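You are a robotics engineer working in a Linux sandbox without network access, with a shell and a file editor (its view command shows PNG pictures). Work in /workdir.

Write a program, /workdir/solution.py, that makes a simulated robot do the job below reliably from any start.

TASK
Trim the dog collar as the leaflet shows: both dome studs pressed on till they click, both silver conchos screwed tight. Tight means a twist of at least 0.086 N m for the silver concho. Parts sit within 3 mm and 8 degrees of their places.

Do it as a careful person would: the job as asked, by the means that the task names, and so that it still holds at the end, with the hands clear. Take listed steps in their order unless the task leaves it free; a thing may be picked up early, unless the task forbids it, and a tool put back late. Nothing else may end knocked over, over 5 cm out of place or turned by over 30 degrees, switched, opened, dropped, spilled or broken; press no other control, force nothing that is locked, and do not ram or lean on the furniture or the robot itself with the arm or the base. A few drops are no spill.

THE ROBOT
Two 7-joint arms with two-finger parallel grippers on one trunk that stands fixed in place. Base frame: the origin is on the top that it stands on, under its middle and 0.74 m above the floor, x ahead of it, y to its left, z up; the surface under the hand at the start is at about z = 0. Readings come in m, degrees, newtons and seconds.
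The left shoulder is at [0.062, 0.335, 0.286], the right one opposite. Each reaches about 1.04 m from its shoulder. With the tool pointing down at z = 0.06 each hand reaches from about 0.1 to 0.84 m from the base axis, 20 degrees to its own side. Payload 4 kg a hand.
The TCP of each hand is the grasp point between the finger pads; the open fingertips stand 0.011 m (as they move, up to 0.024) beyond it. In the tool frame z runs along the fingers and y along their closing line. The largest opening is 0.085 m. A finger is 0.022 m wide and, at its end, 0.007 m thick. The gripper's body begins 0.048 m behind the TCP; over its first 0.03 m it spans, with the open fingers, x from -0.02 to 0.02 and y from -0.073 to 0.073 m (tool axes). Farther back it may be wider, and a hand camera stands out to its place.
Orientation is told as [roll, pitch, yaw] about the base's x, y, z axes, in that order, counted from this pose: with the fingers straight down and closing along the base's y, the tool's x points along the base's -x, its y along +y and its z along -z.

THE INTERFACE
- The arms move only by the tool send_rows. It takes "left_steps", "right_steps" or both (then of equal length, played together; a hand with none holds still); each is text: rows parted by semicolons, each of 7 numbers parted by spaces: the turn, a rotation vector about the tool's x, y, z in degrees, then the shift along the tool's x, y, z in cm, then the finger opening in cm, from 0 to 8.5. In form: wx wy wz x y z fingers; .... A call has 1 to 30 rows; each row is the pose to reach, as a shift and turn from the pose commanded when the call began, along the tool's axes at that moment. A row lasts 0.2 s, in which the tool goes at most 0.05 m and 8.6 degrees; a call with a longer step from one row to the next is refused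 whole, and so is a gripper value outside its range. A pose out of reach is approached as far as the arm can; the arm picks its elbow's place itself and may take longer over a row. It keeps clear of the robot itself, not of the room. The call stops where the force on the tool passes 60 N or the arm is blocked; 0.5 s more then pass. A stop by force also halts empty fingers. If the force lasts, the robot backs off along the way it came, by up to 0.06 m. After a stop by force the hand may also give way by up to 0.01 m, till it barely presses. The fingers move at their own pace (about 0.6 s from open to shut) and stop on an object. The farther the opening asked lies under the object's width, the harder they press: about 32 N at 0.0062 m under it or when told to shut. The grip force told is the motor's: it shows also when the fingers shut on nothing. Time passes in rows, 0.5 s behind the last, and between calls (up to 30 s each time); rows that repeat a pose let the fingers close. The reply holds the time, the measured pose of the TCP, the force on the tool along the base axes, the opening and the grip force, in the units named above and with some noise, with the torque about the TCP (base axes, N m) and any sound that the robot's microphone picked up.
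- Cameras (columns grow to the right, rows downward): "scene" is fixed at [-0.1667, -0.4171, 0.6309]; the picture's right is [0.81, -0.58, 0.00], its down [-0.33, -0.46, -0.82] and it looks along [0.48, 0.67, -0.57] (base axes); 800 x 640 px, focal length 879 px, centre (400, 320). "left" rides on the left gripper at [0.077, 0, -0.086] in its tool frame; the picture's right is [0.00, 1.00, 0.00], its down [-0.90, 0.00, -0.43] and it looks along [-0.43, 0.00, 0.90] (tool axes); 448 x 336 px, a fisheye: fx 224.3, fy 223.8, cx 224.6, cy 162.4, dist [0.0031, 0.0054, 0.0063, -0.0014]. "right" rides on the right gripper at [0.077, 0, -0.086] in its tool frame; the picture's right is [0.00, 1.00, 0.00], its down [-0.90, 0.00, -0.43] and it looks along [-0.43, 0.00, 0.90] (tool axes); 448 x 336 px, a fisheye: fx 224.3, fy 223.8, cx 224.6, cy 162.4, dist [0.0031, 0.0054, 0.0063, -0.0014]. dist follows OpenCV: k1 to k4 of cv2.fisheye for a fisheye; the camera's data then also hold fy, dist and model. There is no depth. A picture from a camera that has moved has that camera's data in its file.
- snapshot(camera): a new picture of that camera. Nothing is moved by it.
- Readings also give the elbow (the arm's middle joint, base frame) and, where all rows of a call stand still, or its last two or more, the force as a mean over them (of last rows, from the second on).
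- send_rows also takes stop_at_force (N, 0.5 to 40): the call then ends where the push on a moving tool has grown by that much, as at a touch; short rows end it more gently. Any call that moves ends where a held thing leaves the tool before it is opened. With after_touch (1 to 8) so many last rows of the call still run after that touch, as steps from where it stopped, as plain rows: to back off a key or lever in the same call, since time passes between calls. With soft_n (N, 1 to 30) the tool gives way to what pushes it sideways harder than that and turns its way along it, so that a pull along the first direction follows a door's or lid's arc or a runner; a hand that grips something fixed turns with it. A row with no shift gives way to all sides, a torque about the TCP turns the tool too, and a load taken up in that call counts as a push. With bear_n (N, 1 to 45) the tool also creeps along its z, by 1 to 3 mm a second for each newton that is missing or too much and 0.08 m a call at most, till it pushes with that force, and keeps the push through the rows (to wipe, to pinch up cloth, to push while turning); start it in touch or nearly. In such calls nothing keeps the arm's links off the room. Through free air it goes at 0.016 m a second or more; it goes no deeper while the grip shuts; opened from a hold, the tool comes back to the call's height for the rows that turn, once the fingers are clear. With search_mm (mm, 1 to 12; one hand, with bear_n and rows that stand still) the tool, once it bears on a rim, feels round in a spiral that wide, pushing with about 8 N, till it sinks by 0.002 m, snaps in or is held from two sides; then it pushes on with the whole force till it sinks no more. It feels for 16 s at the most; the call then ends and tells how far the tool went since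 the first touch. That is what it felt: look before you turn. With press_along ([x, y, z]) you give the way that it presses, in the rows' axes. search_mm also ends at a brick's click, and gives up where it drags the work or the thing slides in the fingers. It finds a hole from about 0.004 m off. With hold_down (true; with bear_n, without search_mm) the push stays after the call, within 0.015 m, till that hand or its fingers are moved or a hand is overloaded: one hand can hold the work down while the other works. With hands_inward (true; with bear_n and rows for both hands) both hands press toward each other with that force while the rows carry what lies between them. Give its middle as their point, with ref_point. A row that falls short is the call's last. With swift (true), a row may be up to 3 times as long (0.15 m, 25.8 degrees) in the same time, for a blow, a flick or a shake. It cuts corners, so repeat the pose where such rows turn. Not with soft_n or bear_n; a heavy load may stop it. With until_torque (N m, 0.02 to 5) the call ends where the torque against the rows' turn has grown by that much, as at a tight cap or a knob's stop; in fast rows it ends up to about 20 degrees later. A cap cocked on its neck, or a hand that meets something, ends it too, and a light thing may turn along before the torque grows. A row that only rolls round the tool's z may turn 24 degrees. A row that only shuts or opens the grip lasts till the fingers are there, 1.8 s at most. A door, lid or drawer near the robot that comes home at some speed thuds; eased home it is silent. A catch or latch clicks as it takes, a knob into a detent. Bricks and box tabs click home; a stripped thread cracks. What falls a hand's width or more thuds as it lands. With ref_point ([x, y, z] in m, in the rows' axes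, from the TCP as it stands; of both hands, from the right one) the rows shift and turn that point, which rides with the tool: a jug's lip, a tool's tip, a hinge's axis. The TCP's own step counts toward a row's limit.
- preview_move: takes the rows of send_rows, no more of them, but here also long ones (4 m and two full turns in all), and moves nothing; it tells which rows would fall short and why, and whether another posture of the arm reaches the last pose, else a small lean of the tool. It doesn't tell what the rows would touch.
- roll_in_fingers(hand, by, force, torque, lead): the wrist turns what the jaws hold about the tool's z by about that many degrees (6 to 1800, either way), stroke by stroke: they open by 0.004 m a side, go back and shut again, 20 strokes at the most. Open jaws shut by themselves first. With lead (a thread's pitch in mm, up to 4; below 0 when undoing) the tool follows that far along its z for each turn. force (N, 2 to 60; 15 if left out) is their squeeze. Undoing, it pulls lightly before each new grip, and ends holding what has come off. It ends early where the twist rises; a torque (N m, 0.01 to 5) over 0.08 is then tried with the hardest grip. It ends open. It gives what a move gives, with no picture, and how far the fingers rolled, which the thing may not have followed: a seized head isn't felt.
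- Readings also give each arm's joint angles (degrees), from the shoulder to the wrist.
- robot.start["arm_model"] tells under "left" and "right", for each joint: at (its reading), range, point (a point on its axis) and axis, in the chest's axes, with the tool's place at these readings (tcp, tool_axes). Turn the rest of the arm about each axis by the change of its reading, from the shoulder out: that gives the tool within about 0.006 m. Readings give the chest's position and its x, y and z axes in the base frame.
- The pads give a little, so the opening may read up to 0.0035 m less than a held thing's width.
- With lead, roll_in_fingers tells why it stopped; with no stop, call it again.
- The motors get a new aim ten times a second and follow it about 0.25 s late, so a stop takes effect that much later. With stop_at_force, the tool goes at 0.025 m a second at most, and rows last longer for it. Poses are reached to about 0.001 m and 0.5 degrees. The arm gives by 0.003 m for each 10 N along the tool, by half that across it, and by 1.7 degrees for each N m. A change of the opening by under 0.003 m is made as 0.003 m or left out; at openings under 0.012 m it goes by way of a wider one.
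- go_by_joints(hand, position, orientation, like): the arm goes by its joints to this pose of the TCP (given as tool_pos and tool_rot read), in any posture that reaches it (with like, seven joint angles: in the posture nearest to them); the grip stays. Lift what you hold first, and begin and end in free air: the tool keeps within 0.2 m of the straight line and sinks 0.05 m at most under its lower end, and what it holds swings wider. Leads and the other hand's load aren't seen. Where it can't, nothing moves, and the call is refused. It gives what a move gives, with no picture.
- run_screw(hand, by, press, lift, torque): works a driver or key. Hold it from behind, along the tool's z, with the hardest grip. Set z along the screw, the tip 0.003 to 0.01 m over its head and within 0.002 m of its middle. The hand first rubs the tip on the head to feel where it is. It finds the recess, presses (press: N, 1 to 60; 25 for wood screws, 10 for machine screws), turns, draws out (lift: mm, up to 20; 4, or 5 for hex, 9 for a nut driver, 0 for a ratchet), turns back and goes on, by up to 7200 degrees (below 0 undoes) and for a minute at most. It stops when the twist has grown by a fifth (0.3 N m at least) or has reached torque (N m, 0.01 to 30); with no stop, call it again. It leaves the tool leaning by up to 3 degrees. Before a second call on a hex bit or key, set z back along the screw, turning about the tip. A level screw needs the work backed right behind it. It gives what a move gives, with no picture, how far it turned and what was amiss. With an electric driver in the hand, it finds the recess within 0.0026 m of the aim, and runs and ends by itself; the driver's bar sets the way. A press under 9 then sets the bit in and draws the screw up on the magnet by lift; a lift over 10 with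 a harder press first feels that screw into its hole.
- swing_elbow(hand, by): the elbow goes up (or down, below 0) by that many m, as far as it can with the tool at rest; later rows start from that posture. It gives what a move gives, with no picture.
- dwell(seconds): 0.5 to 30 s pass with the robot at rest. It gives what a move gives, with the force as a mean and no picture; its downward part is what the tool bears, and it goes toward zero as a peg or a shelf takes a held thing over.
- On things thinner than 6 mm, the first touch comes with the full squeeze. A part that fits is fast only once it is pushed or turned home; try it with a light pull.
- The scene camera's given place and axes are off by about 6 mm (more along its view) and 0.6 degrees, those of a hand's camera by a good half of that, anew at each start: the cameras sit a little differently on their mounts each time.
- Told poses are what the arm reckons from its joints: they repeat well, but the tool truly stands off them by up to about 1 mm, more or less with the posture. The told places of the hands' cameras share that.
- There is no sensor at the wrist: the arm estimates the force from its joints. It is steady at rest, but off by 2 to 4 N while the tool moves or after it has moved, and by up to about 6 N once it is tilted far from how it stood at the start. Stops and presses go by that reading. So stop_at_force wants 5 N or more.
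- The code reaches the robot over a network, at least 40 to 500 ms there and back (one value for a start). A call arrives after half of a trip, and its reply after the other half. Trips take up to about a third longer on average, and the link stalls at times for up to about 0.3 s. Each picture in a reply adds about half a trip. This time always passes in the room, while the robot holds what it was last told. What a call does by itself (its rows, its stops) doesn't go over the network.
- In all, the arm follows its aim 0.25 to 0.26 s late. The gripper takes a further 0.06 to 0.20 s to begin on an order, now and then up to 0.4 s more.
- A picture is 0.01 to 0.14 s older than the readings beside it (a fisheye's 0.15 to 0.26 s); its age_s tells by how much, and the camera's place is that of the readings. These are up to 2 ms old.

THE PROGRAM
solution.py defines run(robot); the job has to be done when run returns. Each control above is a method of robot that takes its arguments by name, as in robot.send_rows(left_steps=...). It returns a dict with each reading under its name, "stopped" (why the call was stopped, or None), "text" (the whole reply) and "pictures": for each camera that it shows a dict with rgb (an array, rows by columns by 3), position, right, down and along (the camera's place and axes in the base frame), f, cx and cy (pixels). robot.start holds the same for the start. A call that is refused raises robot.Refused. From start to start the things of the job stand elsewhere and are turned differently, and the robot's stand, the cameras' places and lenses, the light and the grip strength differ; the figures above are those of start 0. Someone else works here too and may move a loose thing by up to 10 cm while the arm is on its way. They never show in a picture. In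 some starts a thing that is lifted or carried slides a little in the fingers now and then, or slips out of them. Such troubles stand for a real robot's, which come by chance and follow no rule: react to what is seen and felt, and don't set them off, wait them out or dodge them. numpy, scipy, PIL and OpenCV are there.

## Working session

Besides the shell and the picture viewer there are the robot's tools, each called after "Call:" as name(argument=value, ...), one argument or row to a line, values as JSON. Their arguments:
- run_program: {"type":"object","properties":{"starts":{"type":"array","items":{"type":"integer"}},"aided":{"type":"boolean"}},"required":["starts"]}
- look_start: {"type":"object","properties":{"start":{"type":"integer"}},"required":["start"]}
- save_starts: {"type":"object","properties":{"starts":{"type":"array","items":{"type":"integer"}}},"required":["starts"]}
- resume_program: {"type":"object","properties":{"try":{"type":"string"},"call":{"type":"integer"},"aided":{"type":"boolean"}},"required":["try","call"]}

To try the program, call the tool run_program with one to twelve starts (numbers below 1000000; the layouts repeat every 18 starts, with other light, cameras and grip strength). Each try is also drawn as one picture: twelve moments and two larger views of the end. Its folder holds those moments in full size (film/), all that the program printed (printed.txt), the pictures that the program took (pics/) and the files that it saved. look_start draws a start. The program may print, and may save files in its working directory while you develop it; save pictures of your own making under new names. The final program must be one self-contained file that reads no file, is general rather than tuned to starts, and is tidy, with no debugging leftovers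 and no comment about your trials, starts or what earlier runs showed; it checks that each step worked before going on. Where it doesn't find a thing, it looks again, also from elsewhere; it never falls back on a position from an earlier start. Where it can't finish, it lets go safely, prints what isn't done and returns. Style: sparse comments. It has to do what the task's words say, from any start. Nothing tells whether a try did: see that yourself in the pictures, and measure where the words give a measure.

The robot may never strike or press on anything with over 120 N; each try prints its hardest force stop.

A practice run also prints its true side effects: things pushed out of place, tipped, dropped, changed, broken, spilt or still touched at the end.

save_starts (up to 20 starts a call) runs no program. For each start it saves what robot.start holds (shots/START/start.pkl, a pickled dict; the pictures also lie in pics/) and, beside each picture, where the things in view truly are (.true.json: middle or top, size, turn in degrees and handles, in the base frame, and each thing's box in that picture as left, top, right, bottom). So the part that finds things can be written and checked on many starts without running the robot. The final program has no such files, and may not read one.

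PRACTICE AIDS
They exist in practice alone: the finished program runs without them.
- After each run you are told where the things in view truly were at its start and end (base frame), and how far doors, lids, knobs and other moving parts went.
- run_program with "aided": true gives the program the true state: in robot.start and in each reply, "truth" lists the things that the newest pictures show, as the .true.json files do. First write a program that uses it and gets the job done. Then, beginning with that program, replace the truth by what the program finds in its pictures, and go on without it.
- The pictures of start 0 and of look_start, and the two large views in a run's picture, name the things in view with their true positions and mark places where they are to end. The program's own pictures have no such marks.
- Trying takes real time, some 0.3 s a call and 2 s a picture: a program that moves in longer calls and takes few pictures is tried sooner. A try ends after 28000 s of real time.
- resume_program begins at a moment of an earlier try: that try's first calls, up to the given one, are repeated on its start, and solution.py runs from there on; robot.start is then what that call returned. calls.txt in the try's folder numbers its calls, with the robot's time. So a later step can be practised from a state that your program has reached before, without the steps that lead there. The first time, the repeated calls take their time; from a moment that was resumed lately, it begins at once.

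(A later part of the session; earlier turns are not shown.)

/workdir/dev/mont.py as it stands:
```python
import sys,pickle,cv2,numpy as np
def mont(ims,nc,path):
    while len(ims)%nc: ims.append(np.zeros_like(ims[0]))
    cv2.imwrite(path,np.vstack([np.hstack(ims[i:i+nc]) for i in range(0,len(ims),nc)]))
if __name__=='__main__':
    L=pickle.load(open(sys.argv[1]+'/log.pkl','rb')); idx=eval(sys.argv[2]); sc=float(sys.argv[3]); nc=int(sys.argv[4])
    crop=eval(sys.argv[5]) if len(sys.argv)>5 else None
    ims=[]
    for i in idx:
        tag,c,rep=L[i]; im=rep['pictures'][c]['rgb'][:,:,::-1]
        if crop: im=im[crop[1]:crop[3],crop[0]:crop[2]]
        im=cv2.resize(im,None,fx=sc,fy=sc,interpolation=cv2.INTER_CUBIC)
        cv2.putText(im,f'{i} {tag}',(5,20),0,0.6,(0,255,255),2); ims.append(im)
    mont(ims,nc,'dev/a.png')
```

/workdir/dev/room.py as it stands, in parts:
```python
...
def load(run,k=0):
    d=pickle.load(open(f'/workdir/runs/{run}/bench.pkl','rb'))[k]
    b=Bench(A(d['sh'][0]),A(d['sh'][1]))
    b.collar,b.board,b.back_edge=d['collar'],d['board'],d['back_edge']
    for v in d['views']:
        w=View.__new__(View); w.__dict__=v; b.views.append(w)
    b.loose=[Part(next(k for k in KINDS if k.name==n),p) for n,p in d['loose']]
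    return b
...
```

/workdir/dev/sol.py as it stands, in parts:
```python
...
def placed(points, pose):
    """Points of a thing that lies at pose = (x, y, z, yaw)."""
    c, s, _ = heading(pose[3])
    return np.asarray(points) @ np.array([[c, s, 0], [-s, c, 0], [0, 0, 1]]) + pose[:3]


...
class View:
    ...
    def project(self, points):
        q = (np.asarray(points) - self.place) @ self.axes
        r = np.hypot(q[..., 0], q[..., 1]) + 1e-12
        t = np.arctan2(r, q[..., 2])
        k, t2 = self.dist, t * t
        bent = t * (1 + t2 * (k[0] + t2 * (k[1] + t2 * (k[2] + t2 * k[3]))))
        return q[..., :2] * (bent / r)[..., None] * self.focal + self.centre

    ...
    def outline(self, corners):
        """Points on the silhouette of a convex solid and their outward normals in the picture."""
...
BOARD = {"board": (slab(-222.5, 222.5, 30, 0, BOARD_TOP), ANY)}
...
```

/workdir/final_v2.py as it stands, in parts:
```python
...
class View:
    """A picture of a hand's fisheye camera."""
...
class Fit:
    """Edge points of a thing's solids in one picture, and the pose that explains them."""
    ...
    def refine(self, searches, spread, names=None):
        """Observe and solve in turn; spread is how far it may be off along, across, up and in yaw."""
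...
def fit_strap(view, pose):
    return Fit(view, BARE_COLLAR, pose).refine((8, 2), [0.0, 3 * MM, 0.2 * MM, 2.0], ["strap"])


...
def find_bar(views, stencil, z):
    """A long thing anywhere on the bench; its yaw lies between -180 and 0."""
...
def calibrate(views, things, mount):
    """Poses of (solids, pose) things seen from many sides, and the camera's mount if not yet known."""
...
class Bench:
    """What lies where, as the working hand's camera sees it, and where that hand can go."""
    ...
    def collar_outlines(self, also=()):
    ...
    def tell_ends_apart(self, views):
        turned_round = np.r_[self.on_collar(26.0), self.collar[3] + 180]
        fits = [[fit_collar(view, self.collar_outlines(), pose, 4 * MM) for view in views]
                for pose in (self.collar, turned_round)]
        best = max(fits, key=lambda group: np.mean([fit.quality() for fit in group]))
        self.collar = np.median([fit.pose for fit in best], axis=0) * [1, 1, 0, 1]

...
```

```bash
cd /workdir && md5sum solution.py final_v2.py && cat runs/051_start341/pics/007_right.json && ls runs/051_start341/pics/*_right.png | head -52 | xargs -n1 basename | tr '\n' ' '; cat dev/sol.py; cat dev/vm.py
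```

```text
6c1b649b5d0168ffcec196207f8e90c7  solution.py
6c1b649b5d0168ffcec196207f8e90c7  final_v2.py
{"position": [0.1983, 0.0258, 0.2963], "right": [0.3443, 0.9389, 0.0001], "down": [0.8475, -0.3107, 0.4304], "along": [0.4042, -0.1481, -0.9027], "f": 224.3, "cx": 224.6, "cy": 162.4, "fy": 223.8, "dist": [0.0031, 0.0054, 0.0063, -0.0014], "model": "fisheye", "age_s": 0.22}000_right.png 007_right.png 010_right.png 018_right.png 021_right.png 023_right.png 026_right.png 028_right.png 031_right.png 034_right.png 036_right.png 043_right.png 045_right.png 048_right.png 050_right.png 053_right.png 055_right.png 058_right.png 060_right.png 063_right.png 065_right.png 072_right.png 074_right.png 077_right.png 079_right.png 082_right.png 084_right.png 087_right.png 089_right.png 092_right.png 094_right.png 100_right.png 102_right.png 105_right.png 107_right.png 109_right.png 112_right.png 114_right.png 116_right.png 119_right.png 121_right.png 123_right.png 126_right.png 131_right.png 134_right.png 136_right.png 138_right.png 140_right.png 143_right.png 145_right.png 147_right.png 150_right.png """Trim the dog collar: brass plate, two dome studs, two rosettes, two conchos."""
from dataclasses import dataclass
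from itertools import product

import cv2
import numpy as np
from scipy.optimize import least_squares
from scipy.spatial.transform import Rotation

MM = 1e-3
UP = np.array([0.0, 0.0, 1.0])
CAMERA_IN_TOOL = np.array([0.077, 0.0, -0.086])
WRIST = 0.31
STIFFNESS = 1800.0


class Trouble(Exception):
    """A step did not work."""


def heading(deg):
    return np.array([np.cos(np.radians(deg)), np.sin(np.radians(deg)), 0.0])


def wrap(deg):
    return (deg + 180.0) % 360.0 - 180.0


def at(xy, z):
    return np.array([xy[0], xy[1], z], float)


def tool_axes(yaw, lean=0.0, roll=0.0):
    """A positive lean points the fingers toward the camera's side."""
    turn = Rotation.from_euler("xyz", [roll, lean, yaw], degrees=True)
    return turn.as_matrix() * [-1.0, 1.0, -1.0]


def finger_reach(width):
    """How far the fingertips stand beyond the TCP at this opening."""
    return 0.011 + 0.05715 * (np.sqrt(1 - (width / 0.1143 - 0.094) ** 2) - 0.759)


class Arm:
    """One arm; keeps an estimate of the pose last commanded."""

    def __init__(self, robot, side):
        self.robot, self.side = robot, side
        start = robot.start
        model = start["arm_model"][side]
        chest = np.array(start["chest axes"]).T
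        self.column, self.shoulder = (chest @ point + start["chest position"] for point in model["point"][:2])
        self.sense = -np.sign(np.dot(model["axis"][6], model["tool_axes"][2]))
        self.mount, self.offset = np.zeros(6), np.zeros(3)
        self.heard = []
        self.read(start)
        self.aim, self.aim_axes = self.pos, self.axes
        self.opening = min(self.width, 0.085)

    def read(self, reply):
        get = lambda key: reply[f"{self.side}_{key}"]
        roll, self.lean, self.yaw = get("tool_rot")
        self.pos, self.axes = get("tool_pos") + self.offset, tool_axes(self.yaw, self.lean, roll)
        self.width, self.torque = get("gripper_width"), np.array(get("torque"))
        self.joints = np.array(get("joint angles"))
        self.stopped = reply["stopped"]
        self.heard += [line for line in reply["text"].split("\n") if line.startswith("heard")]

    def azimuth(self, point):
        d = np.asarray(point)[:2] - self.shoulder[:2]
        return np.degrees(np.arctan2(d[1], d[0]))

    def wrist_turn(self, pos, yaw, lean=0.0):
        """The wrist's turn from the middle of its range, with the elbow up."""
        return wrap(180.0 + yaw - self.azimuth(pos - WRIST * tool_axes(yaw, lean)[:, 2]))

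    def way_to(self, pos, yaw, lean, step=0.03):
        """Poses along a straight move that turns the way round that the wrist allows."""
        lean0, yaw0 = Rotation.from_matrix(self.aim_axes * [-1, 1, -1]).as_euler("xyz", True)[1:]
        yaw, lean = yaw0 if yaw is None else yaw, lean0 if lean is None else lean
        swing = self.wrist_turn(pos, yaw, lean) - self.sense * self.joints[6]
        turn = swing + wrap(yaw - yaw0 - swing)
        count = int(max(np.linalg.norm(pos - self.aim) / step, np.hypot(turn, lean - lean0) / 7.5)) + 1
        return [(self.aim + f * (pos - self.aim), yaw0 + f * turn, lean0 + f * (lean - lean0))
                for f in np.arange(1, count + 1) / count]

    def play(self, poses, **options):
        """Send (position, axes, opening) poses as one call."""
        rows = []
        for pos, axes, opening in poses:
            turn = Rotation.from_matrix(self.aim_axes.T @ axes).as_rotvec(degrees=True)
            shift = self.aim_axes.T @ (pos - self.aim) * 100
            rows.append(" ".join(f"{v:.4f}" for v in (*turn, *shift, opening * 100)))
        self.read(self.robot.send_rows(**{self.side + "_steps": "; ".join(rows)}, **options))
        self.aim, self.aim_axes, self.opening = poses[-1]
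        if self.stopped:
            self.aim, self.aim_axes = self.pos, self.axes

    def trust_reading(self, gain):
        """In free air the arm stands where it was told to, but for some scatter."""
        turn = Rotation.from_matrix(self.axes @ self.aim_axes.T).as_rotvec()
        if np.linalg.norm(self.pos - self.aim) > 3 * MM or np.linalg.norm(turn) > 0.03:
            gain = 1.0
        self.aim = self.aim + gain * (self.pos - self.aim)
        self.aim_axes = Rotation.from_rotvec(gain * turn).as_matrix() @ self.aim_axes

    def go(self, pos, yaw=None, lean=None, opening=None, step=0.03, gain=0.5):
        """Straight move through free air."""
        pos, opening = np.asarray(pos, float), self.opening if opening is None else opening
        path = [(place, tool_axes(*angles), opening) for place, *angles in self.way_to(pos, yaw, lean, step)]
        path.append(path[-1])
        for part in np.array_split(np.arange(len(path)), (len(path) + 21) // 22):
            self.play([path[i] for i in part])
            if self.stopped:
                break
        self.trust_reading(gain)
        if self.stopped or np.linalg.norm(self.pos - pos) > 6 * MM:
            raise Trouble(f"the {self.side} arm fell short ({self.stopped or 'out of reach'})")

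    def settle(self, pos, yaw, lean, within=0.3 * MM):
        """Come down on a point until the reading agrees; the joints stick and slip by chance."""
        self.go(pos + 4 * MM * UP, yaw, lean)
        axes, side, bias = tool_axes(yaw, lean), np.zeros(3), np.zeros(3)
        for attempt in range(10):
            self.play([(pos - bias + f * (4 * MM * UP + side), axes, self.opening) for f in (1, 1, 0.6, 0.3, 0, 0)])
            if self.stopped:
                raise Trouble(self.stopped)
            miss = at(self.pos - pos, 0.0)
            if np.linalg.norm(miss) < within * (1 + attempt / 10):
                break
            side = -1.5 * MM * miss / np.linalg.norm(miss)
            bias += 0.2 * miss
        self.aim = self.pos

    def lower(self, depth, step=1.5 * MM):
        origin = self.aim
        levels = np.linspace(0, depth, min(int(abs(depth) / step) + 2, 28))[1:]
        self.play([(origin - z * UP, self.aim_axes, self.opening) for z in (*levels, depth)])
        if self.stopped:
            raise Trouble(self.stopped)

    def tips(self):
        """Height of the lowest corner of the fingertips."""
        return self.pos[2] - finger_reach(self.width) * -self.axes[2, 2] - 0.011 * abs(self.axes[2, 0])

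    def feel(self, height, above, beyond):
        """Touch a surface with the fingertips and tell how far over the expected height it lies."""
        self.go(at(self.aim, self.pos[2] - self.tips() + height + above))
        self.lower(above + beyond)
        return self.tips() - height

    def shift_heights(self, by, views):
        self.offset = self.offset + by * UP
        self.pos, self.aim = self.pos + by * UP, self.aim + by * UP
        for view in views:
            view.told_place = view.told_place + by * UP

    def bear(self, force, shift=0.0):
        self.play([(self.aim + k / 8 * shift, self.aim_axes, self.opening) for k in range(1, 9)],
                  bear_n=force, press_along=[float(v) for v in -self.aim_axes[2]])
        self.aim = self.pos - force / STIFFNESS * UP

    def rise(self, height):
        if height > self.pos[2] + MM:
            self.lower(self.aim[2] - height, step=6 * MM)
            self.trust_reading(0.5)

    def fingers(self, opening):
        self.play([(self.aim, self.aim_axes, opening)] * 2)

    def look(self):
        picture = self.robot.snapshot(camera=self.side)["pictures"][self.side]
        return View(picture, self)

    def park(self):
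        """Fold the arm away, high above the bench."""
        way = self.way_to(self.pos + 0.12 * UP, self.yaw - 60 * self.sense * np.sign(self.joints[6]), None)
        self.play([(place, tool_axes(*angles), self.opening) for place, *angles in way])
        self.aim, self.aim_axes = self.pos, self.axes
        place = [0.52, float(self.shoulder[1]), 0.72]
        self.read(self.robot.go_by_joints(hand=self.side, position=place, orientation=[0, 60, 180]))
        self.aim, self.aim_axes = self.pos, self.axes


ANY, BRIGHT, DARK, TEAL = None, np.float32([1, 1, 1]) / 3, np.float32([-1, -1, -1]) / 3, np.float32([-0.6, 0.6, 0])


def soft(x, edge, width):
    return np.clip((x - edge) / width + 0.5, 0.0, 1.0)


def placed(points, pose):
    """Points of a thing that lies at pose = (x, y, z, yaw)."""
    c, s, _ = heading(pose[3])
    return np.asarray(points) @ np.array([[c, s, 0], [-s, c, 0], [0, 0, 1]]) + pose[:3]


def sample(image, uv):
    uv = uv.astype(np.float32)
    return cv2.remap(image, uv[..., 0], uv[..., 1], cv2.INTER_LINEAR)


class View:
    """A picture of a hand's fisheye camera."""

    def __init__(self, picture, arm):
        self.told_place = picture["position"] + arm.offset
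        u, _, vt = np.linalg.svd(np.array([picture[k] for k in ("right", "down", "along")], float).T)
        self.told_axes = u @ vt
        self.focal = np.array([picture["f"], picture["fy"]])
        self.centre = np.array([picture["cx"], picture["cy"]])
        self.dist = np.array(picture["dist"])
        self.tool_pos, self.tool_axes = arm.pos, arm.axes
        self.correct(arm.mount)
        rgb = cv2.GaussianBlur(np.asarray(picture["rgb"], np.float32), (0, 0), 0.6)
        self.clear = self.unhidden(rgb.shape, arm.width)
        tone = np.log(rgb + 8.0)
        seen = tone[self.clear > 0]
        self.tone = tone - np.median(seen[seen[:, 2] >= np.median(seen[:, 2])], axis=0)
        fine, coarse = (cv2.GaussianBlur(self.tone.mean(-1), (0, 0), s) for s in (0.8, 2.5))
        self.busy = cv2.GaussianBlur(cv2.dilate(abs(fine - coarse), np.ones((5, 5), np.uint8)), (0, 0), 1.0)
        ring = [np.roll(fine, np.round(4.5 * heading(a)[:2]).astype(int), (0, 1)) for a in range(0, 360, 30)]
        self.pit = cv2.dilate(np.sort(ring, axis=0)[3] - fine, np.ones((3, 3), np.uint8))
        blue, square = cv2.GaussianBlur(self.tone[..., 2], (0, 0), 0.8), np.ones((7, 7), np.uint8)
        self.glint = soft(cv2.morphologyEx(blue, cv2.MORPH_TOPHAT, square), 0.16, 0.16) * cv2.erode(self.clear, square)

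    def correct(self, mount):
        self.place = self.told_place + self.told_axes @ mount[:3]
        self.axes = self.told_axes @ Rotation.from_rotvec(mount[3:]).as_matrix()

    def project(self, points):
        q = (np.asarray(points) - self.place) @ self.axes
        r = np.hypot(q[..., 0], q[..., 1]) + 1e-12
        t = np.arctan2(r, q[..., 2])
        k, t2 = self.dist, t * t
        bent = t * (1 + t2 * (k[0] + t2 * (k[1] + t2 * (k[2] + t2 * k[3]))))
        return q[..., :2] * (bent / r)[..., None] * self.focal + self.centre

    def unhidden(self, shape, width):
        """Mask of the pixels that neither the gripper nor the lens rim covers."""
        mask = np.zeros(shape[:2], np.uint8)
        cv2.circle(mask, tuple(int(c) for c in self.centre), int(1.07 * self.focal[0]), 1, -1)
        mask[:3], mask[:, :3], mask[:, -3:] = 0, 0, 0
        w, tip = width / 2, finger_reach(width)
        pad = [(0.012, w, w + 0.010, tip + MM), (0.012, w, w + 0.016, tip - 0.040)]
        link = [(0.014, w + 0.002, w + 0.024, tip - 0.033), (0.014, 0.008, 0.08, -0.075)]
        body = [(0.016, 0.0, 0.02, -0.052), (0.016, 0.0, 0.02, -0.085)]
        for piece in (pad, link, body):
            for side in (-1, 1):
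                corners = [(a, side * y, z) for x, y0, y1, z in piece for a in (-x, x) for y in (y0, y1)]
                uv = self.project(np.array(corners) @ self.tool_axes.T + self.tool_pos)
                cv2.fillConvexPoly(mask, cv2.convexHull(np.round(uv).astype(np.int32)), 0)
        return mask.astype(np.float32)

    def hide(self, corners):
        """Leave out what a convex solid covers."""
        cover = np.zeros(self.clear.shape, np.uint8)
        cv2.fillConvexPoly(cover, cv2.convexHull(np.round(self.project(corners)).astype(np.int32)), 1)
        self.clear = self.clear * (1 - cv2.dilate(cover, np.ones((9, 9), np.uint8)))

    def plan(self, grid):
        """Colour classes at these points of the room."""
        uv = self.project(grid)
        tone, seen = sample(self.tone, uv), sample(self.clear, uv) > 0.99
        light = tone.mean(-1)
        red, yellow = tone[..., 0] - tone[..., 1], tone[..., 1] - tone[..., 2]
        golden = soft(yellow - 1.2 * red, 0.24, 0.16) * soft(yellow, 0.33, 0.15) * soft(red, -0.1, 0.1)
        leather = soft(red - yellow, 0.08, 0.08) * soft(red, 0.13, 0.08) * soft(-light, 0.3, 0.3)
        grey = soft(-np.hypot(red, yellow), -0.22, 0.12) * soft(light, -1.2, 0.3)
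        classes = dict(
            seen=np.ones_like(light), brass=golden, leather=leather, teal=soft(-red, 0.3, 0.2),
            wood=soft(red + yellow, 0.28, 0.15) * soft(red, 0.11, 0.08) * (1 - golden) * (1 - leather),
            grey=grey, bench=grey * soft(-sample(self.busy, uv), -0.06, 0.06),
            silver=5 * grey * soft(light, -0.15, 0.3) * sample(self.glint, uv))
        return {name: (layer * seen).astype(np.float32) for name, layer in classes.items()}

    def outline(self, corners):
        """Points on the silhouette of a convex solid and their outward normals in the picture."""
        rays = corners - self.place
        flat = (rays[:, :2] / -rays[:, 2:]).astype(np.float32)
        hull = cv2.convexHull(flat, clockwise=False, returnPoints=False)[:, 0]
        ring, flat = corners[np.r_[hull, hull[0]]], flat[np.r_[hull, hull[0]]]
        run = np.r_[0, np.cumsum(np.linalg.norm(np.diff(flat, axis=0), axis=1))]
        count = int(np.clip(run[-1] * self.focal[0] / 2.5, 12, 160))
        marks = (np.arange(count) + 0.5) / count * run[-1]
        along = lambda s: np.stack([np.interp(s, run, c, period=run[-1]) for c in ring.T], -1)
        tangent = self.project(along(marks + 0.002)) - self.project(along(marks - 0.002))
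        tangent /= np.linalg.norm(tangent, axis=1, keepdims=True) + 1e-9
< truncated lines 292-1108 >
...rt.pose[:3], part.corners()]) - arm.pos) @ arm.axes
        arm.fingers(0.0)
        if abs(arm.width - grip.width * MM) > 2 * MM:
            raise Trouble(f"the {kind.name} is not in the fingers")
        self.hold = Hold(kind, grip, held[0] * [1, 0, 1], held[1:], part.pose[3] - grip.yaw)
        self.missed_grips = 0
        bench.loose.remove(part)
        arm.lower(-0.005 - 2.5 * MM * grip.grounded)

    def foot(self):
        return self.arm.pos + self.arm.axes @ self.hold.foot

    def lowest(self):
        return min(self.arm.tips(), self.arm.pos[2] + (self.hold.corners @ self.arm.axes[2]).min())

    def carry(self, point, yaw):
        """Bring the held part over a point, just clear of what stands on the way."""
        arm, hold = self.arm, self.hold
        goal = point - tool_axes(yaw, hold.grip.lean) @ hold.foot
        grid = floor_grid((arm.pos + goal) / 2, abs(arm.pos - goal)[:2] / 2 + 0.06, 0.0, 2 * MM)
        highest = max(self.bench.relief(grid)[distance(grid, self.foot(), point) < 0.055].max(), 0.02)
        height = arm.pos[2] + highest + 4 * MM - self.lowest()
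        self.bench.travel(at(goal, max(height, arm.pos[2])), yaw, hold.grip.lean)

    def let_go(self, margin=6.0):
        width, self.hold = self.hold.grip.width, None
        self.arm.fingers((width + margin) * MM)
        self.arm.lower(-0.012)
        self.arm.rise(LOOK_HEIGHT)

    def set_down(self):
        """Lay the held part on the bare bench, as nearly upright as the hand can lean."""
        arm, bench, hold = self.arm, self.bench, self.hold
        arm.rise(arm.pos[2] + 0.025 - self.lowest())
        view = arm.look()
        view.hide(arm.pos + hold.corners @ arm.axes.T)
        upright = np.clip(hold.grip.lean + hold.grip.righting * (hold.grip.righting > 10), -10, 55)
        yaws = (-65.0, -90.0, -45.0) if hold.kind.domed else (arm.yaw, wrap(-90.0 - hold.twist))
        for lean, yaw in product((upright, 0.8 * upright, 0.0), yaws):
            spot = bench.free_spot(bench.views, self.foot(), yaw + hold.twist * (hold.kind is PLATE), lean, view)
            if spot is not None:
                self.carry(spot, yaw)
                arm.go(at(spot - tool_axes(yaw, lean) @ hold.foot, arm.pos[2]), yaw, lean)
                break
        floor = bench.relief(floor_grid(self.foot(), (0.025, 0.025), 0.0, MM)).max()
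        arm.lower(self.lowest() - floor - 3 * MM, step=4 * MM)
        arm.lower(self.lowest() - floor - MM)
        bench.seen_last[hold.kind] = np.r_[self.foot(), arm.yaw + hold.twist]
        self.let_go(8.0)
        return bench.add(hold.kind, bench.seen_last[hold.kind])

    def take(self, kind, x):
        """Get a part upright into the fingers; False if it turns out to sit on its screw already."""
        part = self.choose(kind, x)
        for _ in range(5):
            if not part.on_peg:
                self.bench.study(part)
            if kind is CONCHO and part.tilt < 30 and distance(part.pose, self.bench.on_collar(x)) < 2.5 * MM:
                return False
            self.offered.add((kind, x))
            self.pick(part)
            if not part.tilt and self.hold.grip.width == kind.width and distance(part.pose, self.arm.pos) < 0.018:
                return True
            part = self.set_down()
            self.bench.look_at_place(kind, x)
        raise Trouble(f"the {kind.name} does not stay upright")

    def bring_over(self, x):
        """Carry the part over its post and see that neither has shifted; gives the hand's yaw."""
        arm, bench, hold = self.arm, self.bench, self.hold
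        yaw = bench.along_collar()
        if hold.kind is PLATE and bench.room(bench.on_collar(x, 35), bench.collar[3] - hold.twist, hold.grip.lean) > 0:
            yaw = wrap(bench.collar[3] - hold.twist)
        self.carry(bench.on_collar(x), yaw)
        view, pose = arm.look(), np.r_[self.foot(), arm.yaw]
        held = fit_part(view, hold.kind, pose)
        slid = (arm.axes.T @ (held.pose - pose)[:3])[0]
        view.hide(placed(hold.kind.solid, held.pose))
        bench.check_unmoved(view, x)
        if abs(slid) > 3 * MM:
            raise Trouble(f"the {hold.kind.name} has slid in the fingers")
        hold.foot[0] += 0.4 * slid
        return yaw

    def find_post(self, x, yaw):
        """Lower the part onto its post, trying round about while it meets the post's top."""
        arm, hold, kind = self.arm, self.hold, self.hold.kind
        goal = self.bench.on_collar(x, kind.post_top + 2.5) - tool_axes(yaw, hold.grip.lean) @ hold.foot
        rings = [(0.0, 0)] + [(1.2, a) for a in (0, 180, 90, 270)] + [(2.1, a) for a in (0, 180, 55, 235, 125, 305)]
        for radius, angle in rings:
            arm.settle(goal + radius * MM * heading(yaw + angle), yaw, hold.grip.lean)
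            arm.lower(self.foot()[2] - (kind.post_top - 3.3) * MM, step=MM)
            depth = kind.post_top - self.foot()[2] / MM
            if depth > 1.8 or kind is CONCHO:
                return
            arm.lower(-0.007)
            if depth < -1.5:
                break
        raise Trouble(f"the {kind.name} does not go onto its post")

    def put_on(self, x):
        arm, kind = self.arm, self.hold.kind
        yaw = self.bring_over(x)
        self.turned[x] = 0.0
        self.find_post(x, yaw)
        if kind in (PLATE, ROSETTE):
            floor = STRAP_TOP * MM * (kind is PLATE)
            arm.lower(max(0.0, min(arm.tips() - floor, self.foot()[2] - kind.seat * MM) - MM))
        self.bench.seen_last[kind] = np.r_[self.foot(), arm.yaw + self.hold.twist]
        self.let_go()

    def square_rosette(self, x):
        """Turn a rosette on its post till its lobes stand square to the collar."""
        arm, bench = self.arm, self.bench
        for _ in range(3):
            view = bench.look_down_on(bench.on_collar(x), bench.along_collar(), 0.06)
            skew = (lobes_yaw(view, bench.on_collar(x, ROSETTE.seat)) - bench.collar[3] + 15) % 30 - 15
            if abs(skew) < 4:
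                return
            yaw = bench.along_collar() + skew - 15 * np.sign(skew)
            place = bench.on_collar(x, STRAP_TOP + 0.8) + finger_reach(ROSETTE.width * MM) * UP
            bench.travel(at(place, LOOK_HEIGHT), yaw, 0.0, 0.043)
            arm.settle(place + 0.008 * UP, yaw, 0.0, 0.5 * MM)
            arm.lower(arm.pos[2] - place[2])
            arm.fingers(0.032)
            arm.go(arm.aim, yaw - skew)
            arm.fingers(0.043)
        raise Trouble("the rosette stands askew")

    def press_until_click(self):
        arm = self.arm
        arm.heard.clear()
        for force in (20, 32, 45):
            arm.bear(force)
            if any("snap" in line or "click" in line for line in arm.heard):
                return True
        return False

    def feel_top(self, kind, x):
        """How far a part stands proud of its seat, as the fingertips feel it."""
        bench = self.bench
        bench.travel(at(bench.on_collar(x), LOOK_HEIGHT), bench.along_collar(), 0.0, 0.013 * (kind is ROSETTE))
        return self.arm.feel((kind.seat + kind.height) * MM, 0.011, 0.003)

    def press_home(self, kind, x):
        """Press on a part with the fingertips and feel that it lies on its seat."""
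        arm = self.arm
        proud, clicked = self.feel_top(kind, x), False
        if kind is STUD and -2 * MM < proud < 3.5 * MM:
            clicked = self.press_until_click()
            arm.rise(arm.pos[2] + 0.01)
            proud = arm.feel((kind.seat + kind.height) * MM, 0.008, 0.003)
        arm.rise(LOOK_HEIGHT)
        if not -2 * MM < proud < (0.4 if kind is STUD and not clicked else 1.5) * MM:
            self.offered.discard((kind, x))
            raise Trouble(f"the {kind.name} does not lie on its seat")

    def stroke(self, place, yaw, turn, squeeze):
        """Turn the concho, bearing down so that the collar stays put; gives the twist that it withstood."""
        arm, down = self.arm, place - BEAR_DOWN * UP
        arc = lambda a, b: [tool_axes(c) for c in np.linspace(a, b, int(abs(a - b) / 22) + 2)]
        arm.play([(place, axes, LOOSE_GRIP) for axes in arc(yaw + wrap(arm.yaw - yaw), yaw) + [tool_axes(yaw)]]
                 + [(pos, tool_axes(yaw), squeeze) for pos in (place, place, down, down)])
        if arm.stopped or abs(arm.width - CONCHO.width * MM) > 2.5 * MM:
            raise Trouble("the concho is not in the fingers")
        arm.play([(down, axes, squeeze) for axes in arc(yaw, yaw - turn)[1:]], until_torque=STALL)
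        stalled, loaded = "torque" in (arm.stopped or ""), arm.torque[2]
        # The torque reading shifts with every move, so the twist is read as the fingers let go.
        arm.fingers(LOOSE_GRIP)
        return STALL / 2 if stalled else loaded - arm.torque[2]

    def screw_tight(self, x):
        """Run the concho down its thread, then turn on till it withstands well over the twist asked."""
        arm, bench = self.arm, self.bench
        place = bench.on_collar(x, CONCHO.seat + 1.4) + finger_reach(CONCHO.width * MM) * UP
        middle = arm.azimuth(place) - 180
        yaws = [a for a in np.arange(middle + 60, middle - 100, -5) if bench.room(place, a) > 0]
        if len(yaws) < 12:
            raise Trouble("the concho is out of reach")
        yaw, span = yaws[0], min(yaws[0] - yaws[-1], 120)
        bench.travel(at(place, LOOK_HEIGHT), yaw, 0.0, 0.036)
        arm.settle(place + 0.012 * UP, yaw, 0.0, 0.5 * MM)
        arm.lower(arm.pos[2] - place[2], step=3 * MM)
        while self.turned[x] < THREAD - 10:
            self.stroke(place, yaw, min(span, THREAD - self.turned[x]), LIGHT_GRIP)
            self.turned[x] += max(wrap(yaw - arm.yaw), 5)
        twists, tight = [], False
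        while not tight and len(twists) < 14:
            turn = 24 if max(twists, default=1.0) > TIGHT else 54
            start = yaw - (span - turn) / 2 * (len(twists) % 3)
            twists.append(self.stroke(place, start, turn, FIRM_GRIP if len(twists) < 8 else 0.0))
            tight = len(twists) >= 4 and np.mean(sorted(twists)[-2:]) > 1.6 * TIGHT
        proud = self.feel_top(CONCHO, x)
        arm.rise(LOOK_HEIGHT)
        if not tight or abs(proud) > 1.5 * MM:
            self.turned[x] = max(THREAD - 360 * (proud + 0.5 * MM) / PITCH, 0.0)
            raise Trouble("the concho is not tight")

    def bring_within_reach(self):
        """Slide the collar over the bench if the hand could not work on it where it lies."""
        arm, bench = self.arm, self.bench
        if bench.elbow_room(bench.collar) > 0:
            return
        shift, yaw = bench.better_place(), bench.along_collar()
        if shift is None:
            raise Trouble("there is no room to work on the collar")
        for x in (0, -100, 105, 135, -157, 165, 190):
            place = bench.on_collar(x, 0.8) + finger_reach(0.032) * UP
            grid = floor_grid(place, (0.04, 0.04), 0.0, MM)
            beside = bench.relief(grid, bench.collar)[distance(grid, place) < 0.036].max()
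            if beside == 0 and min(bench.room(place + f * shift, yaw) for f in (0, 0.3, 0.6, 1)) > 0.005:
                break
        else:
            raise Trouble("the collar is out of reach")
        bench.travel(at(place, LOOK_HEIGHT), yaw, 0.0, 0.043)
        bench.check_unmoved(arm.look(), x)
        arm.go(place + 0.012 * UP)
        arm.lower(arm.pos[2] - place[2], step=3 * MM)
        arm.fingers(0.0)
        if abs(arm.width - 0.032) > 3 * MM:
            raise Trouble("the collar is not in the fingers")
        arm.go(at(arm.pos + shift, place[2] + 0.5 * MM), step=0.012)
        arm.fingers(0.043)
        bench.collar = bench.collar + np.r_[at(arm.pos - place, 0.0), 0.0]
        arm.rise(LOOK_HEIGHT)

    def fit(self, kind, x):
        bench = self.bench
        if not (bench.look_at_place(kind, x) and (kind, x) in self.offered) and self.take(kind, x):
            self.put_on(x)
            if not bench.look_at_place(kind, x) and kind is not STUD:
                raise Trouble(f"the {kind.name} is not on its place")
        if kind is ROSETTE:
            self.square_rosette(x)
        if kind is CONCHO:
            self.screw_tight(x)
        else:
            self.press_home(kind, x)
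        bench.fitted.append((kind, x))
        bench.loose = [part for part in bench.loose if part.on_peg or distance(part.pose, bench.on_collar(x)) > 0.02]

    def free_the_hand(self):
        """Put down what is still held, but leave a concho on its screw, and lift the hand."""
        arm, hold = self.arm, self.hold
        if hold:
            self.bench.seen_last[hold.kind] = np.r_[self.foot(), arm.yaw + hold.twist]
            on_screw = hold.kind is CONCHO and min(
                np.linalg.norm(self.foot() - self.bench.on_collar(x, 12.0)) for x in self.turned) < 3 * MM
            if arm.width > (hold.grip.width - 4) * MM and not on_screw:
                self.set_down()
                return
        self.hold = None
        for opening in (arm.opening, min(arm.width + 8 * MM, 0.085)):
            arm.play([(arm.pos + 0.7 * MM * UP, arm.aim_axes, opening)] * 2)
        arm.rise(LOOK_HEIGHT)

    def undone(self):
        return [item for item in ORDER if item not in self.bench.fitted]

    def work(self):
        setbacks, lost = 0, True
        while self.undone() and setbacks < 12:
            try:
                if self.idle.pos[2] < 0.65:
                    self.idle.park()
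                if lost:
                    self.free_the_hand()
                    self.bench.look_round()
                    self.bring_within_reach()
                self.fit(*self.undone()[0])
                setbacks, lost = 0, False
            except (Trouble, self.arm.robot.Refused) as trouble:
                print("Looking again:", trouble)
                setbacks, lost = setbacks + 1, True
                self.bench.in_doubt = self.undone()[0][0] if self.bench.views else None
        self.free_the_hand()
        self.arm.rise(0.2)


def run(robot):
    job = Job(robot)
    try:
        job.work()
    except (Trouble, robot.Refused) as trouble:
        print("Stopped:", trouble)
    left = [kind.name for kind, _ in job.undone()]
    print("Not done: " + ", ".join(left) if left else "The collar is trimmed.")
import sys,pickle,cv2,numpy as np
sys.path.insert(0,'/workdir/dev')
from mont import mont
if __name__=='__main__':
    ims=[]
    sc=float(sys.argv[3]); nc=int(sys.argv[4]); crop=eval(sys.argv[5]) if len(sys.argv)>5 else None
    for r in sys.argv[1].split(','):
        L=pickle.load(open(f'/workdir/runs/{r}/views.pkl','rb'))
        sel=eval(sys.argv[2],{'L':L,'n':len(L)})
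        for i in sel:
            im=L[i]['pic']['rgb'][:,:,::-1]
            if crop: im=im[crop[1]:crop[3],crop[0]:crop[2]]
            im=cv2.resize(im,None,fx=sc,fy=sc,interpolation=cv2.INTER_CUBIC if sc>=1 else cv2.INTER_AREA)
            cv2.putText(im,f"{i} {L[i]['tag']}",(3,14),0,0.45,(0,255,255),1); ims.append(im)
    mont(ims,nc,'/workdir/dev/a.png')
```

```bash
cd /workdir && cat > dev/t_341.py <<'EOF'
import sys, json, glob, types, numpy as np, cv2
sys.path.insert(0,'/workdir')
import final_v2 as S
from PIL import Image
run=sys.argv[1]
files=sorted(glob.glob(f'/workdir/runs/{run}/pics/*_right.png'))[1:]
CAM=np.array([[0,1,0],[-0.9026,0,-0.4305],[-0.4305,0,0.9026]]).T
def view(f,width,mount=np.zeros(6),off=np.zeros(3)):
    p=json.load(open(f[:-3]+'json')); p={k:(np.array(v) if isinstance(v,list) else v) for k,v in p.items()}
    p['rgb']=np.array(Image.open(f).convert('RGB'))
    A=np.array([p['right'],p['down'],p['along']]).T@CAM.T
    arm=types.SimpleNamespace(offset=off,mount=mount,width=width,axes=A,pos=p['position']-A@S.CAMERA_IN_TOOL+off)
    return S.View(p,arm)
if __name__=='__main__':
  for r in range(int(sys.argv[2])):
    fs=files[10*r:10*r+10]
    high=[view(f,0.085) for f in fs[:2]]; close=[view(f,0.06) for f in fs[2:]]
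    b=S.Bench(None,None)
    sc,b.collar=S.find_bar(high,S.COLLAR_STENCIL,S.STRAP_TOP); sb,b.board=S.find_bar(high,S.BOARD_STENCIL,S.BOARD_TOP)
    print(r,'found',round(sc,2),b.collar.round(4),round(sb,2),b.board.round(4))
    b.tell_ends_apart(close)
    mount,(c,bd),err=S.calibrate(high+close,[(b.collar_outlines(),b.collar),(S.BOARD,b.board)],np.zeros(6))
    st=[S.fit_strap(v,c).pose-c for v in close]+[S.Fit(v,S.BOARD,bd).refine((12,2),[.02,.02,0,2]).pose-bd for v in high]
    print('  ',c.round(4),bd.round(4),'mount',(mount*1e3).round(1),'err',round(err,3),'strays',[round(float(np.hypot(*s[:2]))*1e3,1) for s in st])
EOF
python3 dev/t_341.py 051_start341 4; for r in 336 337 338 339 342 344 345 346 347; do echo $r; python3 dev/t_341.py 051_start$r 1; done
```

```text
0 found 0.62 [ 2.460e-01  1.020e-01  0.000e+00 -1.055e+02] 0.49 [ 3.78e-01  4.40e-02  0.00e+00 -9.20e+01]
   [ 2.467000e-01  9.740000e-02  0.000000e+00 -1.056498e+02] [ 3.84900e-01  4.22000e-02  0.00000e+00 -9.20851e+01] mount [-1.1  3.1 -4.1 -1.6 -2.  -6.8] err 0.113 strays [0.1, 0.0, 0.2, 0.0, 0.1, 0.2, 0.1, 0.2, 7.9, 9.2]
1 found 0.62 [ 2.460e-01  1.020e-01  0.000e+00 -1.055e+02] 0.49 [ 3.78e-01  4.40e-02  0.00e+00 -9.20e+01]
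   [ 2.467000e-01  9.770000e-02 -0.000000e+00 -1.056692e+02] [ 3.84900e-01  4.33000e-02  0.00000e+00 -9.20738e+01] mount [-1.1  2.6 -4.2 -3.1 -2.4 -6.7] err 0.122 strays [0.3, 0.0, 0.0, 0.1, 0.2, 0.1, 0.0, 0.2, 8.9, 9.9]
2 found 0.63 [ 2.460e-01  1.020e-01  0.000e+00 -1.055e+02] 0.49 [ 3.78e-01  4.40e-02  0.00e+00 -9.20e+01]
   [ 2.467000e-01  9.750000e-02 -0.000000e+00 -1.056716e+02] [ 3.8480e-01  4.3700e-02  0.0000e+00 -9.2089e+01] mount [-0.9  2.9 -3.9 -1.6 -2.7 -6.7] err 0.109 strays [0.1, 0.1, 0.2, 0.3, 0.2, 0.1, 0.1, 0.1, 9.9, 10.5]
3 found 0.62 [ 2.460e-01  1.020e-01  0.000e+00 -1.055e+02] 0.49 [ 3.78e-01  4.40e-02  0.00e+00 -9.20e+01]
   [ 2.46700e-01  9.75000e-02  0.00000e+00 -1.05704e+02] [ 3.85000e-01  4.65000e-02  0.00000e+00 -9.21552e+01] mount [-1.   3.1 -4.  -1.2 -2.5 -5.5] err 0.115 strays [0.1, 0.1, 0.1, 0.0, 0.0, 0.2, 0.1, 0.2, 12.0, 5.5]
336
0 found 0.62 [  0.188   0.098   0.    -79.   ] 0.51 [  0.328   0.114   0.    -93.   ]
   [  0.192    0.0928  -0.     -79.1071] [  0.3329   0.1123   0.     -92.8765] mount [ 0.5  3.1  0.7 -2.5 -1.  -4.6] err 0.129 strays [0.1, 0.1, 0.0, 0.3, 0.0, 0.0, 0.3, 0.1, 0.6, 0.3]
337
0 found 0.64 [  0.292   0.136   0.    -97.5  ] 0.51 [  0.406   0.09    0.    -88.   ]
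   [ 0.2918  0.1147  0.     82.1408] [  0.4113   0.0902   0.     -88.427 ] mount [ 1.2  1.1 -0.7 -1.5  0.9  8.9] err 0.181 strays [0.7, 0.4, 0.2, 0.0, 0.2, 0.3, 0.2, 0.6, 0.8, 0.5]
338
0 found 0.64 [ 2.92e-01  2.40e-02  0.00e+00 -8.20e+01] 0.51 [  0.406   0.092   0.    -87.   ]
   [ 2.92500e-01  2.27000e-02  0.00000e+00 -8.18293e+01] [  0.4099   0.0918   0.     -86.9404] mount [ 0.3 -1.1 -0.7 -2.4 -0.8 -0.5] err 0.124 strays [0.1, 0.2, 0.1, 0.1, 0.1, 0.2, 0.1, 0.1, 0.2, 1.0]
339
0 found 0.62 [  0.26    0.226   0.    -88.5  ] 0.51 [  0.364   0.098   0.    -97.   ]
   [ 0.2626  0.2052  0.     91.4518] [  0.3704   0.1016   0.     -96.9283] mount [ 2.4 -0.1 -0.6 -5.1  2.9 -4. ] err 0.179 strays [0.4, 0.9, 0.1, 0.2, 0.6, 0.3, 0.8, 0.2, 0.9, 0.7]
342
0 found 0.58 [  0.186   0.212   0.    -81.   ] 0.51 [ 3.84e-01  7.40e-02  0.00e+00 -9.05e+01]
   [ 0.1916  0.1796  0.     98.9141] [ 3.85400e-01  7.09000e-02  0.00000e+00 -9.07444e+01] mount [-6.  -0.1  6.8 -3.5  2.  -2.8] err 0.17 strays [0.2, 0.4, 0.5, 0.3, 0.3, 0.4, 0.1, 0.2, 0.2, 2.8]
344
0 found 0.64 [  0.194   0.23    0.    -87.5  ] 0.51 [ 3.08e-01  8.00e-02  0.00e+00 -9.00e+01]
   [ 0.1915  0.203   0.     92.2067] [ 3.05600e-01  7.94000e-02  0.00000e+00 -9.01499e+01] mount [ 0.2 -3.7  1.3 -1.4 -6.4 -0.2] err 0.158 strays [0.5, 0.7, 0.0, 0.2, 0.0, 0.2, 0.1, 0.1, 0.7, 0.5]
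345
0 found 0.62 [ 2.3e-01  5.8e-02  0.0e+00 -8.3e+01] 0.5 [  0.4     0.164   0.    -84.   ]
   [ 2.29200e-01  5.70000e-02 -0.00000e+00 -8.26612e+01] [  0.4064   0.1636   0.     -83.6763] mount [-1.5 -0.5 -5.8 -7.6 -0.9  1.8] err 0.125 strays [0.0, 0.1, 0.1, 0.1, 0.5, 0.3, 0.0, 0.1, 0.6, 0.6]
346
0 found 0.65 [  0.208   0.16    0.    -76.   ] 0.52 [ 3.94e-01  4.60e-02  0.00e+00 -8.65e+01]
   [  0.2185   0.1396   0.     104.176 ] [ 4.04400e-01  5.02000e-02  0.00000e+00 -8.66435e+01] mount [  3.5   0.2  -3.5 -10.3   7.1  -3.7] err 0.154 strays [0.3, 0.4, 0.5, 0.2, 0.2, 0.1, 0.7, 0.0, 0.4, 0.7]
347
0 found 0.63 [  0.252   0.126   0.    -96.   ] 0.51 [ 3.68e-01  8.80e-02  0.00e+00 -9.00e+01]
   [  0.2537   0.1255   0.     -96.2464] [ 3.70700e-01  8.77000e-02  0.00000e+00 -9.01919e+01] mount [-0.4 -2.6  4.1 -8.2 -0.5  4.2] err 0.12 strays [0.0, 0.1, 0.1, 0.1, 0.2, 0.4, 0.3, 0.1, 0.4, 0.6]
```

```bash
cd /workdir && cat > dev/t_341b.py <<'EOF'
import sys; sys.path.insert(0,'/workdir/dev'); sys.argv=['x','051_start341']
from t_341 import *
from mont import mont
fs=files[:10]
high=[view(f,0.085) for f in fs[:2]]; close=[view(f,0.06) for f in fs[2:]]
b=S.Bench(None,None)
sc,b.collar=S.find_bar(high,S.COLLAR_STENCIL,S.STRAP_TOP); sb,b.board=S.find_bar(high,S.BOARD_STENCIL,S.BOARD_TOP)
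b.tell_ends_apart(close)
mount,(c,bd),err=S.calibrate(high+close,[(b.collar_outlines(),b.collar),(S.BOARD,b.board)],np.zeros(6))
ims=[]
for f,v in list(zip(fs,high+close))[:10]:
    im=cv2.resize(cv2.imread(f),None,fx=1.5,fy=1.5,interpolation=cv2.INTER_CUBIC)
    pts,n=v.outline(S.placed(S.BOARD['board'][0],bd))
    for u in v.project(pts): cv2.circle(im,tuple(int(round((a+.5)*1.5-.5)) for a in u),1,(255,0,255),-1)
    ims.append(im)
mont([ims[i] for i in (0,1,2,5,8,9)],2,'/workdir/dev/a.png')
EOF
python3 dev/t_341b.py
```

```text
(no output)
```

View /workdir/dev/a.png

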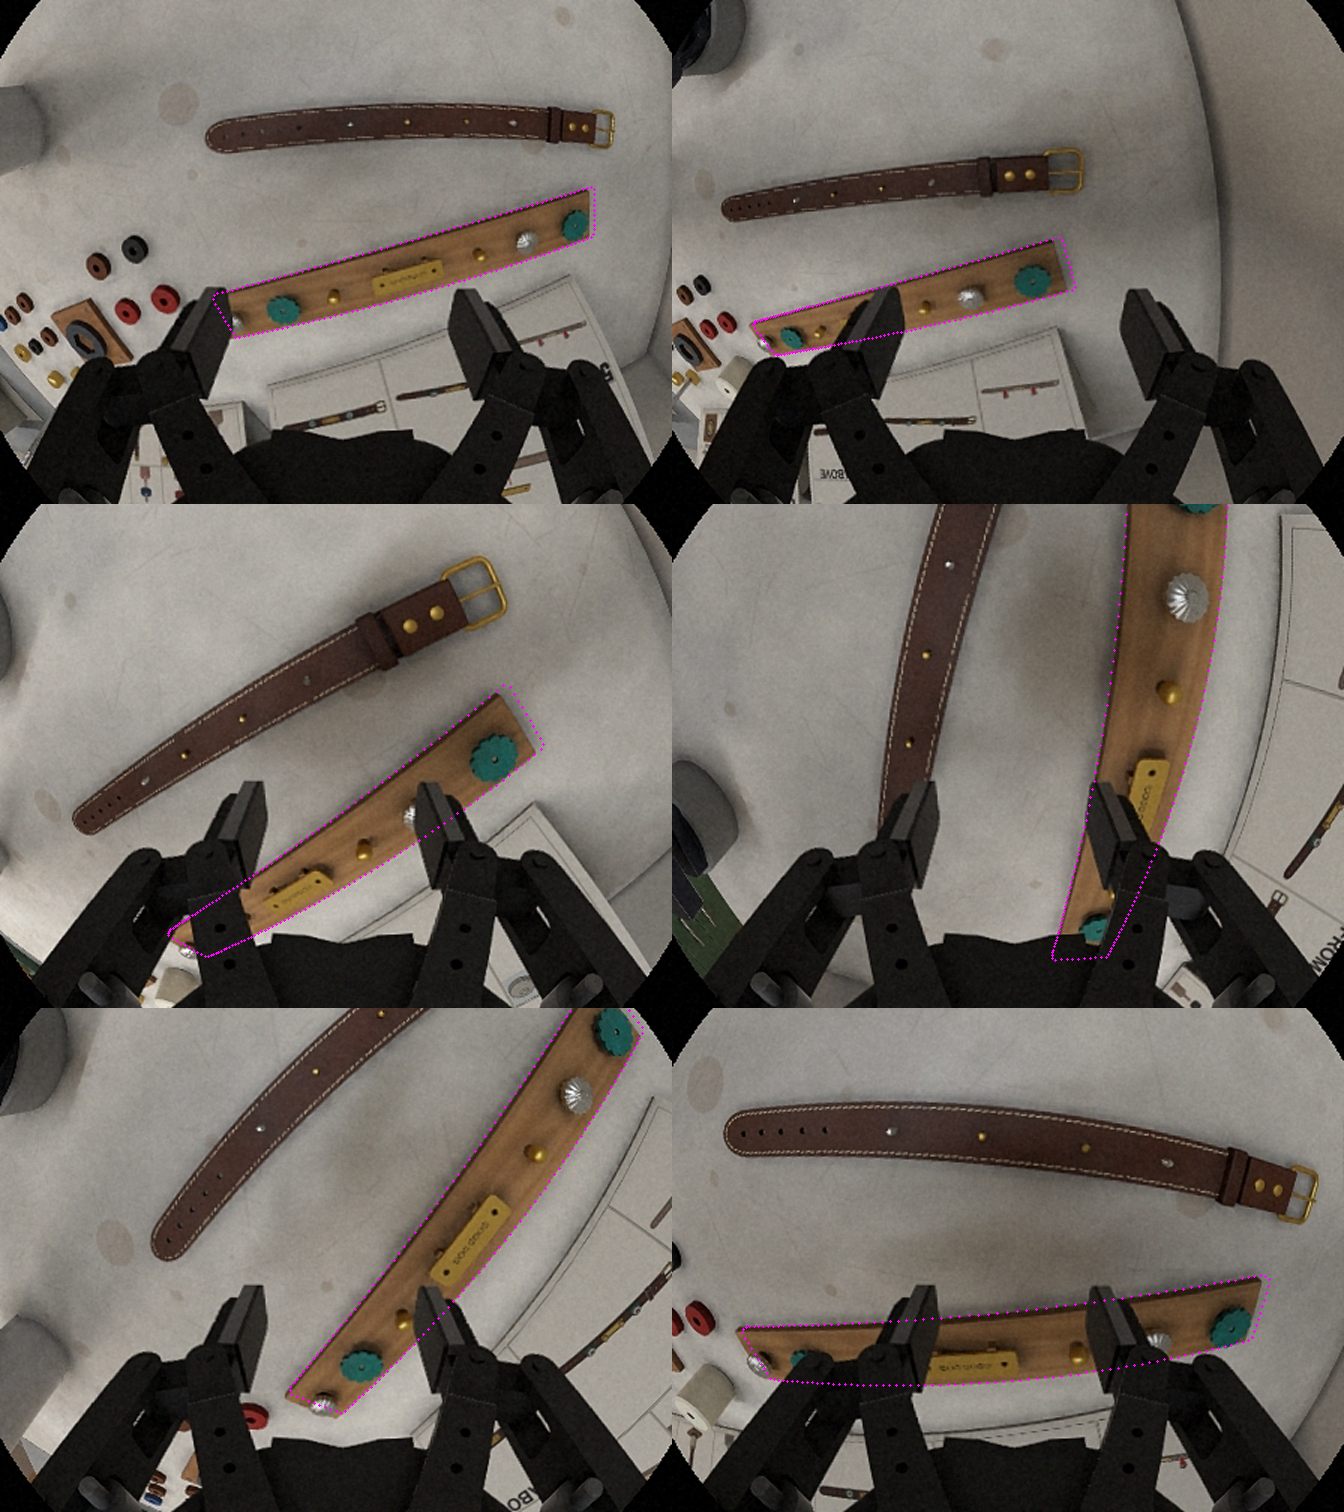

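```bash
cd /workdir && ls shots | tr '\n' ' '; echo; ls shots/0 shots/0/pics; python3 - <<'EOF'
import json,glob
f=glob.glob('/workdir/shots/0/pics/*scene.true.json')[0]
d=json.load(open(f)); 
print(type(d)); 
for t in (d if isinstance(d,list) else d.get('things',d)):
    if 'board' in str(t.get('name')) or 'collar' in str(t.get('name')): print(t)
EOF
ls runs | awk -F_ '{print $1}' | uniq -c | tr '\n' ' '; nproc; grep -n "survey\|look_round" src/*.py; grep -n "def slide" -A12 src/b_vision.py; grep -n "def look_round" -A26 src/c_bench.py
```

```text
0 1 10 11 12 13 14 15 16 17 2 3 4 5 6 7 8 9 
shots/0:
pics
start.pkl

shots/0/pics:
000_left.json
000_left.png
000_left.true.json
000_right.json
000_right.png
000_right.true.json
000_scene.json
000_scene.png
000_scene.true.json
<class 'dict'>
{'name': 'dog collar', 'centre': [0.193, 0.177, 0.006], 'size': [0.425, 0.046, 0.014], 'yaw': 99.0, 'tilt': 0, 'foot_top_z': [-0.001, 0.013], 'box': [236, 358, 525, 569]}
{'name': 'peg board', 'centre': [0.385, 0.071, 0.01], 'size': [0.445, 0.06, 0.02], 'yaw': -91.0, 'tilt': 0, 'foot_top_z': [0.0, 0.02], 'box': [420, 321, 755, 580]}
{'name': 'collar leaflet', 'centre': [0.571, 0.16, 0.133], 'size': [0.42, 0.193, 0.265], 'yaw': -90.0, 'tilt': 0, 'foot_top_z': [0.0, 0.265], 'box': [456, 73, 755, 459]}
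      1 002       1 003       1 004       1 005       1 006       1 007       1 008       1 009       1 010       1 011       3 012       1 013       4 014       1 015       1 016       1 017       1 018       1 019       2 020       2 021       1 022       1 023       1 024       1 025       4 026       4 027       4 028       2 029       1 030       2 031       3 032       2 033       3 034       1 035       1 036       5 037       3 038       8 039      12 040       2 041       4 042       5 043       2 044      12 045       6 046      12 047       8 048       1 049       5 050      12 051 2
src/c_bench.py:135:    def survey(self):
src/c_bench.py:138:        arm.robot.tag = "survey"  #D
src/c_bench.py:147:            note("survey", seen_collar, collar, seen_board, board)  #D
src/c_bench.py:187:    def look_round(self):
src/c_bench.py:190:        high = self.survey()
src/d_job.py:415:                    self.bench.look_round()
src/t_collect.py:10:    robot.tag='survey'; A.go([.27,.14,.22],-5); A.look()
src/t_drop.py:6:    bench.look_round()
src/t_drop.py:57:            try: bench.survey(); 
src/t_edge.py:35:                self.free_the_hand(); self.bench.look_round(); self.bring_within_reach()
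src/t_slip.py:6:    bench.look_round()
232:    def slide(self, span):
233-        """Shift the pose along the strap to where the things on it fit best."""
234-        steps = np.arange(-span, span, 0.5 * MM)[:, None, None] * heading(self.pose[3])
235-        score = -0.03 * np.linspace(-1, 1, len(steps)) ** 2
236-        for name, (corners, tint) in self.solids.items():
237-            if name != "strap":
238-                points, normals = self.view.outline(placed(corners, self.pose))
239-                strength = self.view.contrast(self.view.project(points + steps), normals, tint)
240-                score += np.sqrt(np.clip(strength, 0, 0.6) + 0.01).mean(1)
241-        self.pose[:3] += steps[np.argmax(score), 0]
242-        return self
243-
244-    def quality(self):
187:    def look_round(self):
188-        """Find everything anew; the first time, this also calibrates the hand and its camera."""
189-        arm = self.arm
190-        high = self.survey()
191-        if not arm.offset.any():
192-            self.feel_bench(high)
193-        close = self.close_views()
194-        if len(close) < 4:
195-            raise Trouble("the collar is out of reach")
196-        self.tell_ends_apart(close)
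197-        mount, (self.collar, self.board), error = calibrate(
198-            high + close, [(self.collar_outlines(), self.collar), (BOARD, self.board)], arm.mount)
199-        strays = [fit_strap(view, self.collar).pose - self.collar for view in close]
200-        strays += [Fit(view, BOARD, self.board).refine((12, 2), [0.02, 0.02, 0, 2]).pose - self.board for view in high]
201-        note("mount", mount[:3], np.degrees(mount[3:]) / 1e3, error, self.collar, self.board, np.abs(strays).max(0))  #D
202-        if error > 0.35 or sum(np.hypot(*stray[:2]) > 4 * MM for stray in strays) > 1:
203-            raise Trouble("the pictures do not agree")
204-        arm.mount, self.views = mount, high + close
205-        self.fitted = [(kind, x) for kind, x in self.fitted if kind in (STUD, CONCHO) or self.shows(kind, x)]
206-        self.list_parts()
207-
208-    def shows(self, kind, x):
209-        grid = floor_grid(self.on_collar(x), (0.012 + kind.width * MM / 4,) * 2, (kind.seat + kind.height) * MM, MM)
210-        note("shows", kind.name, merged(self.views, grid)[kind.colour].mean())  #D
211-        return merged(self.views, grid)[kind.colour].mean() > 0.03
212-
213-    def list_parts(self):
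```

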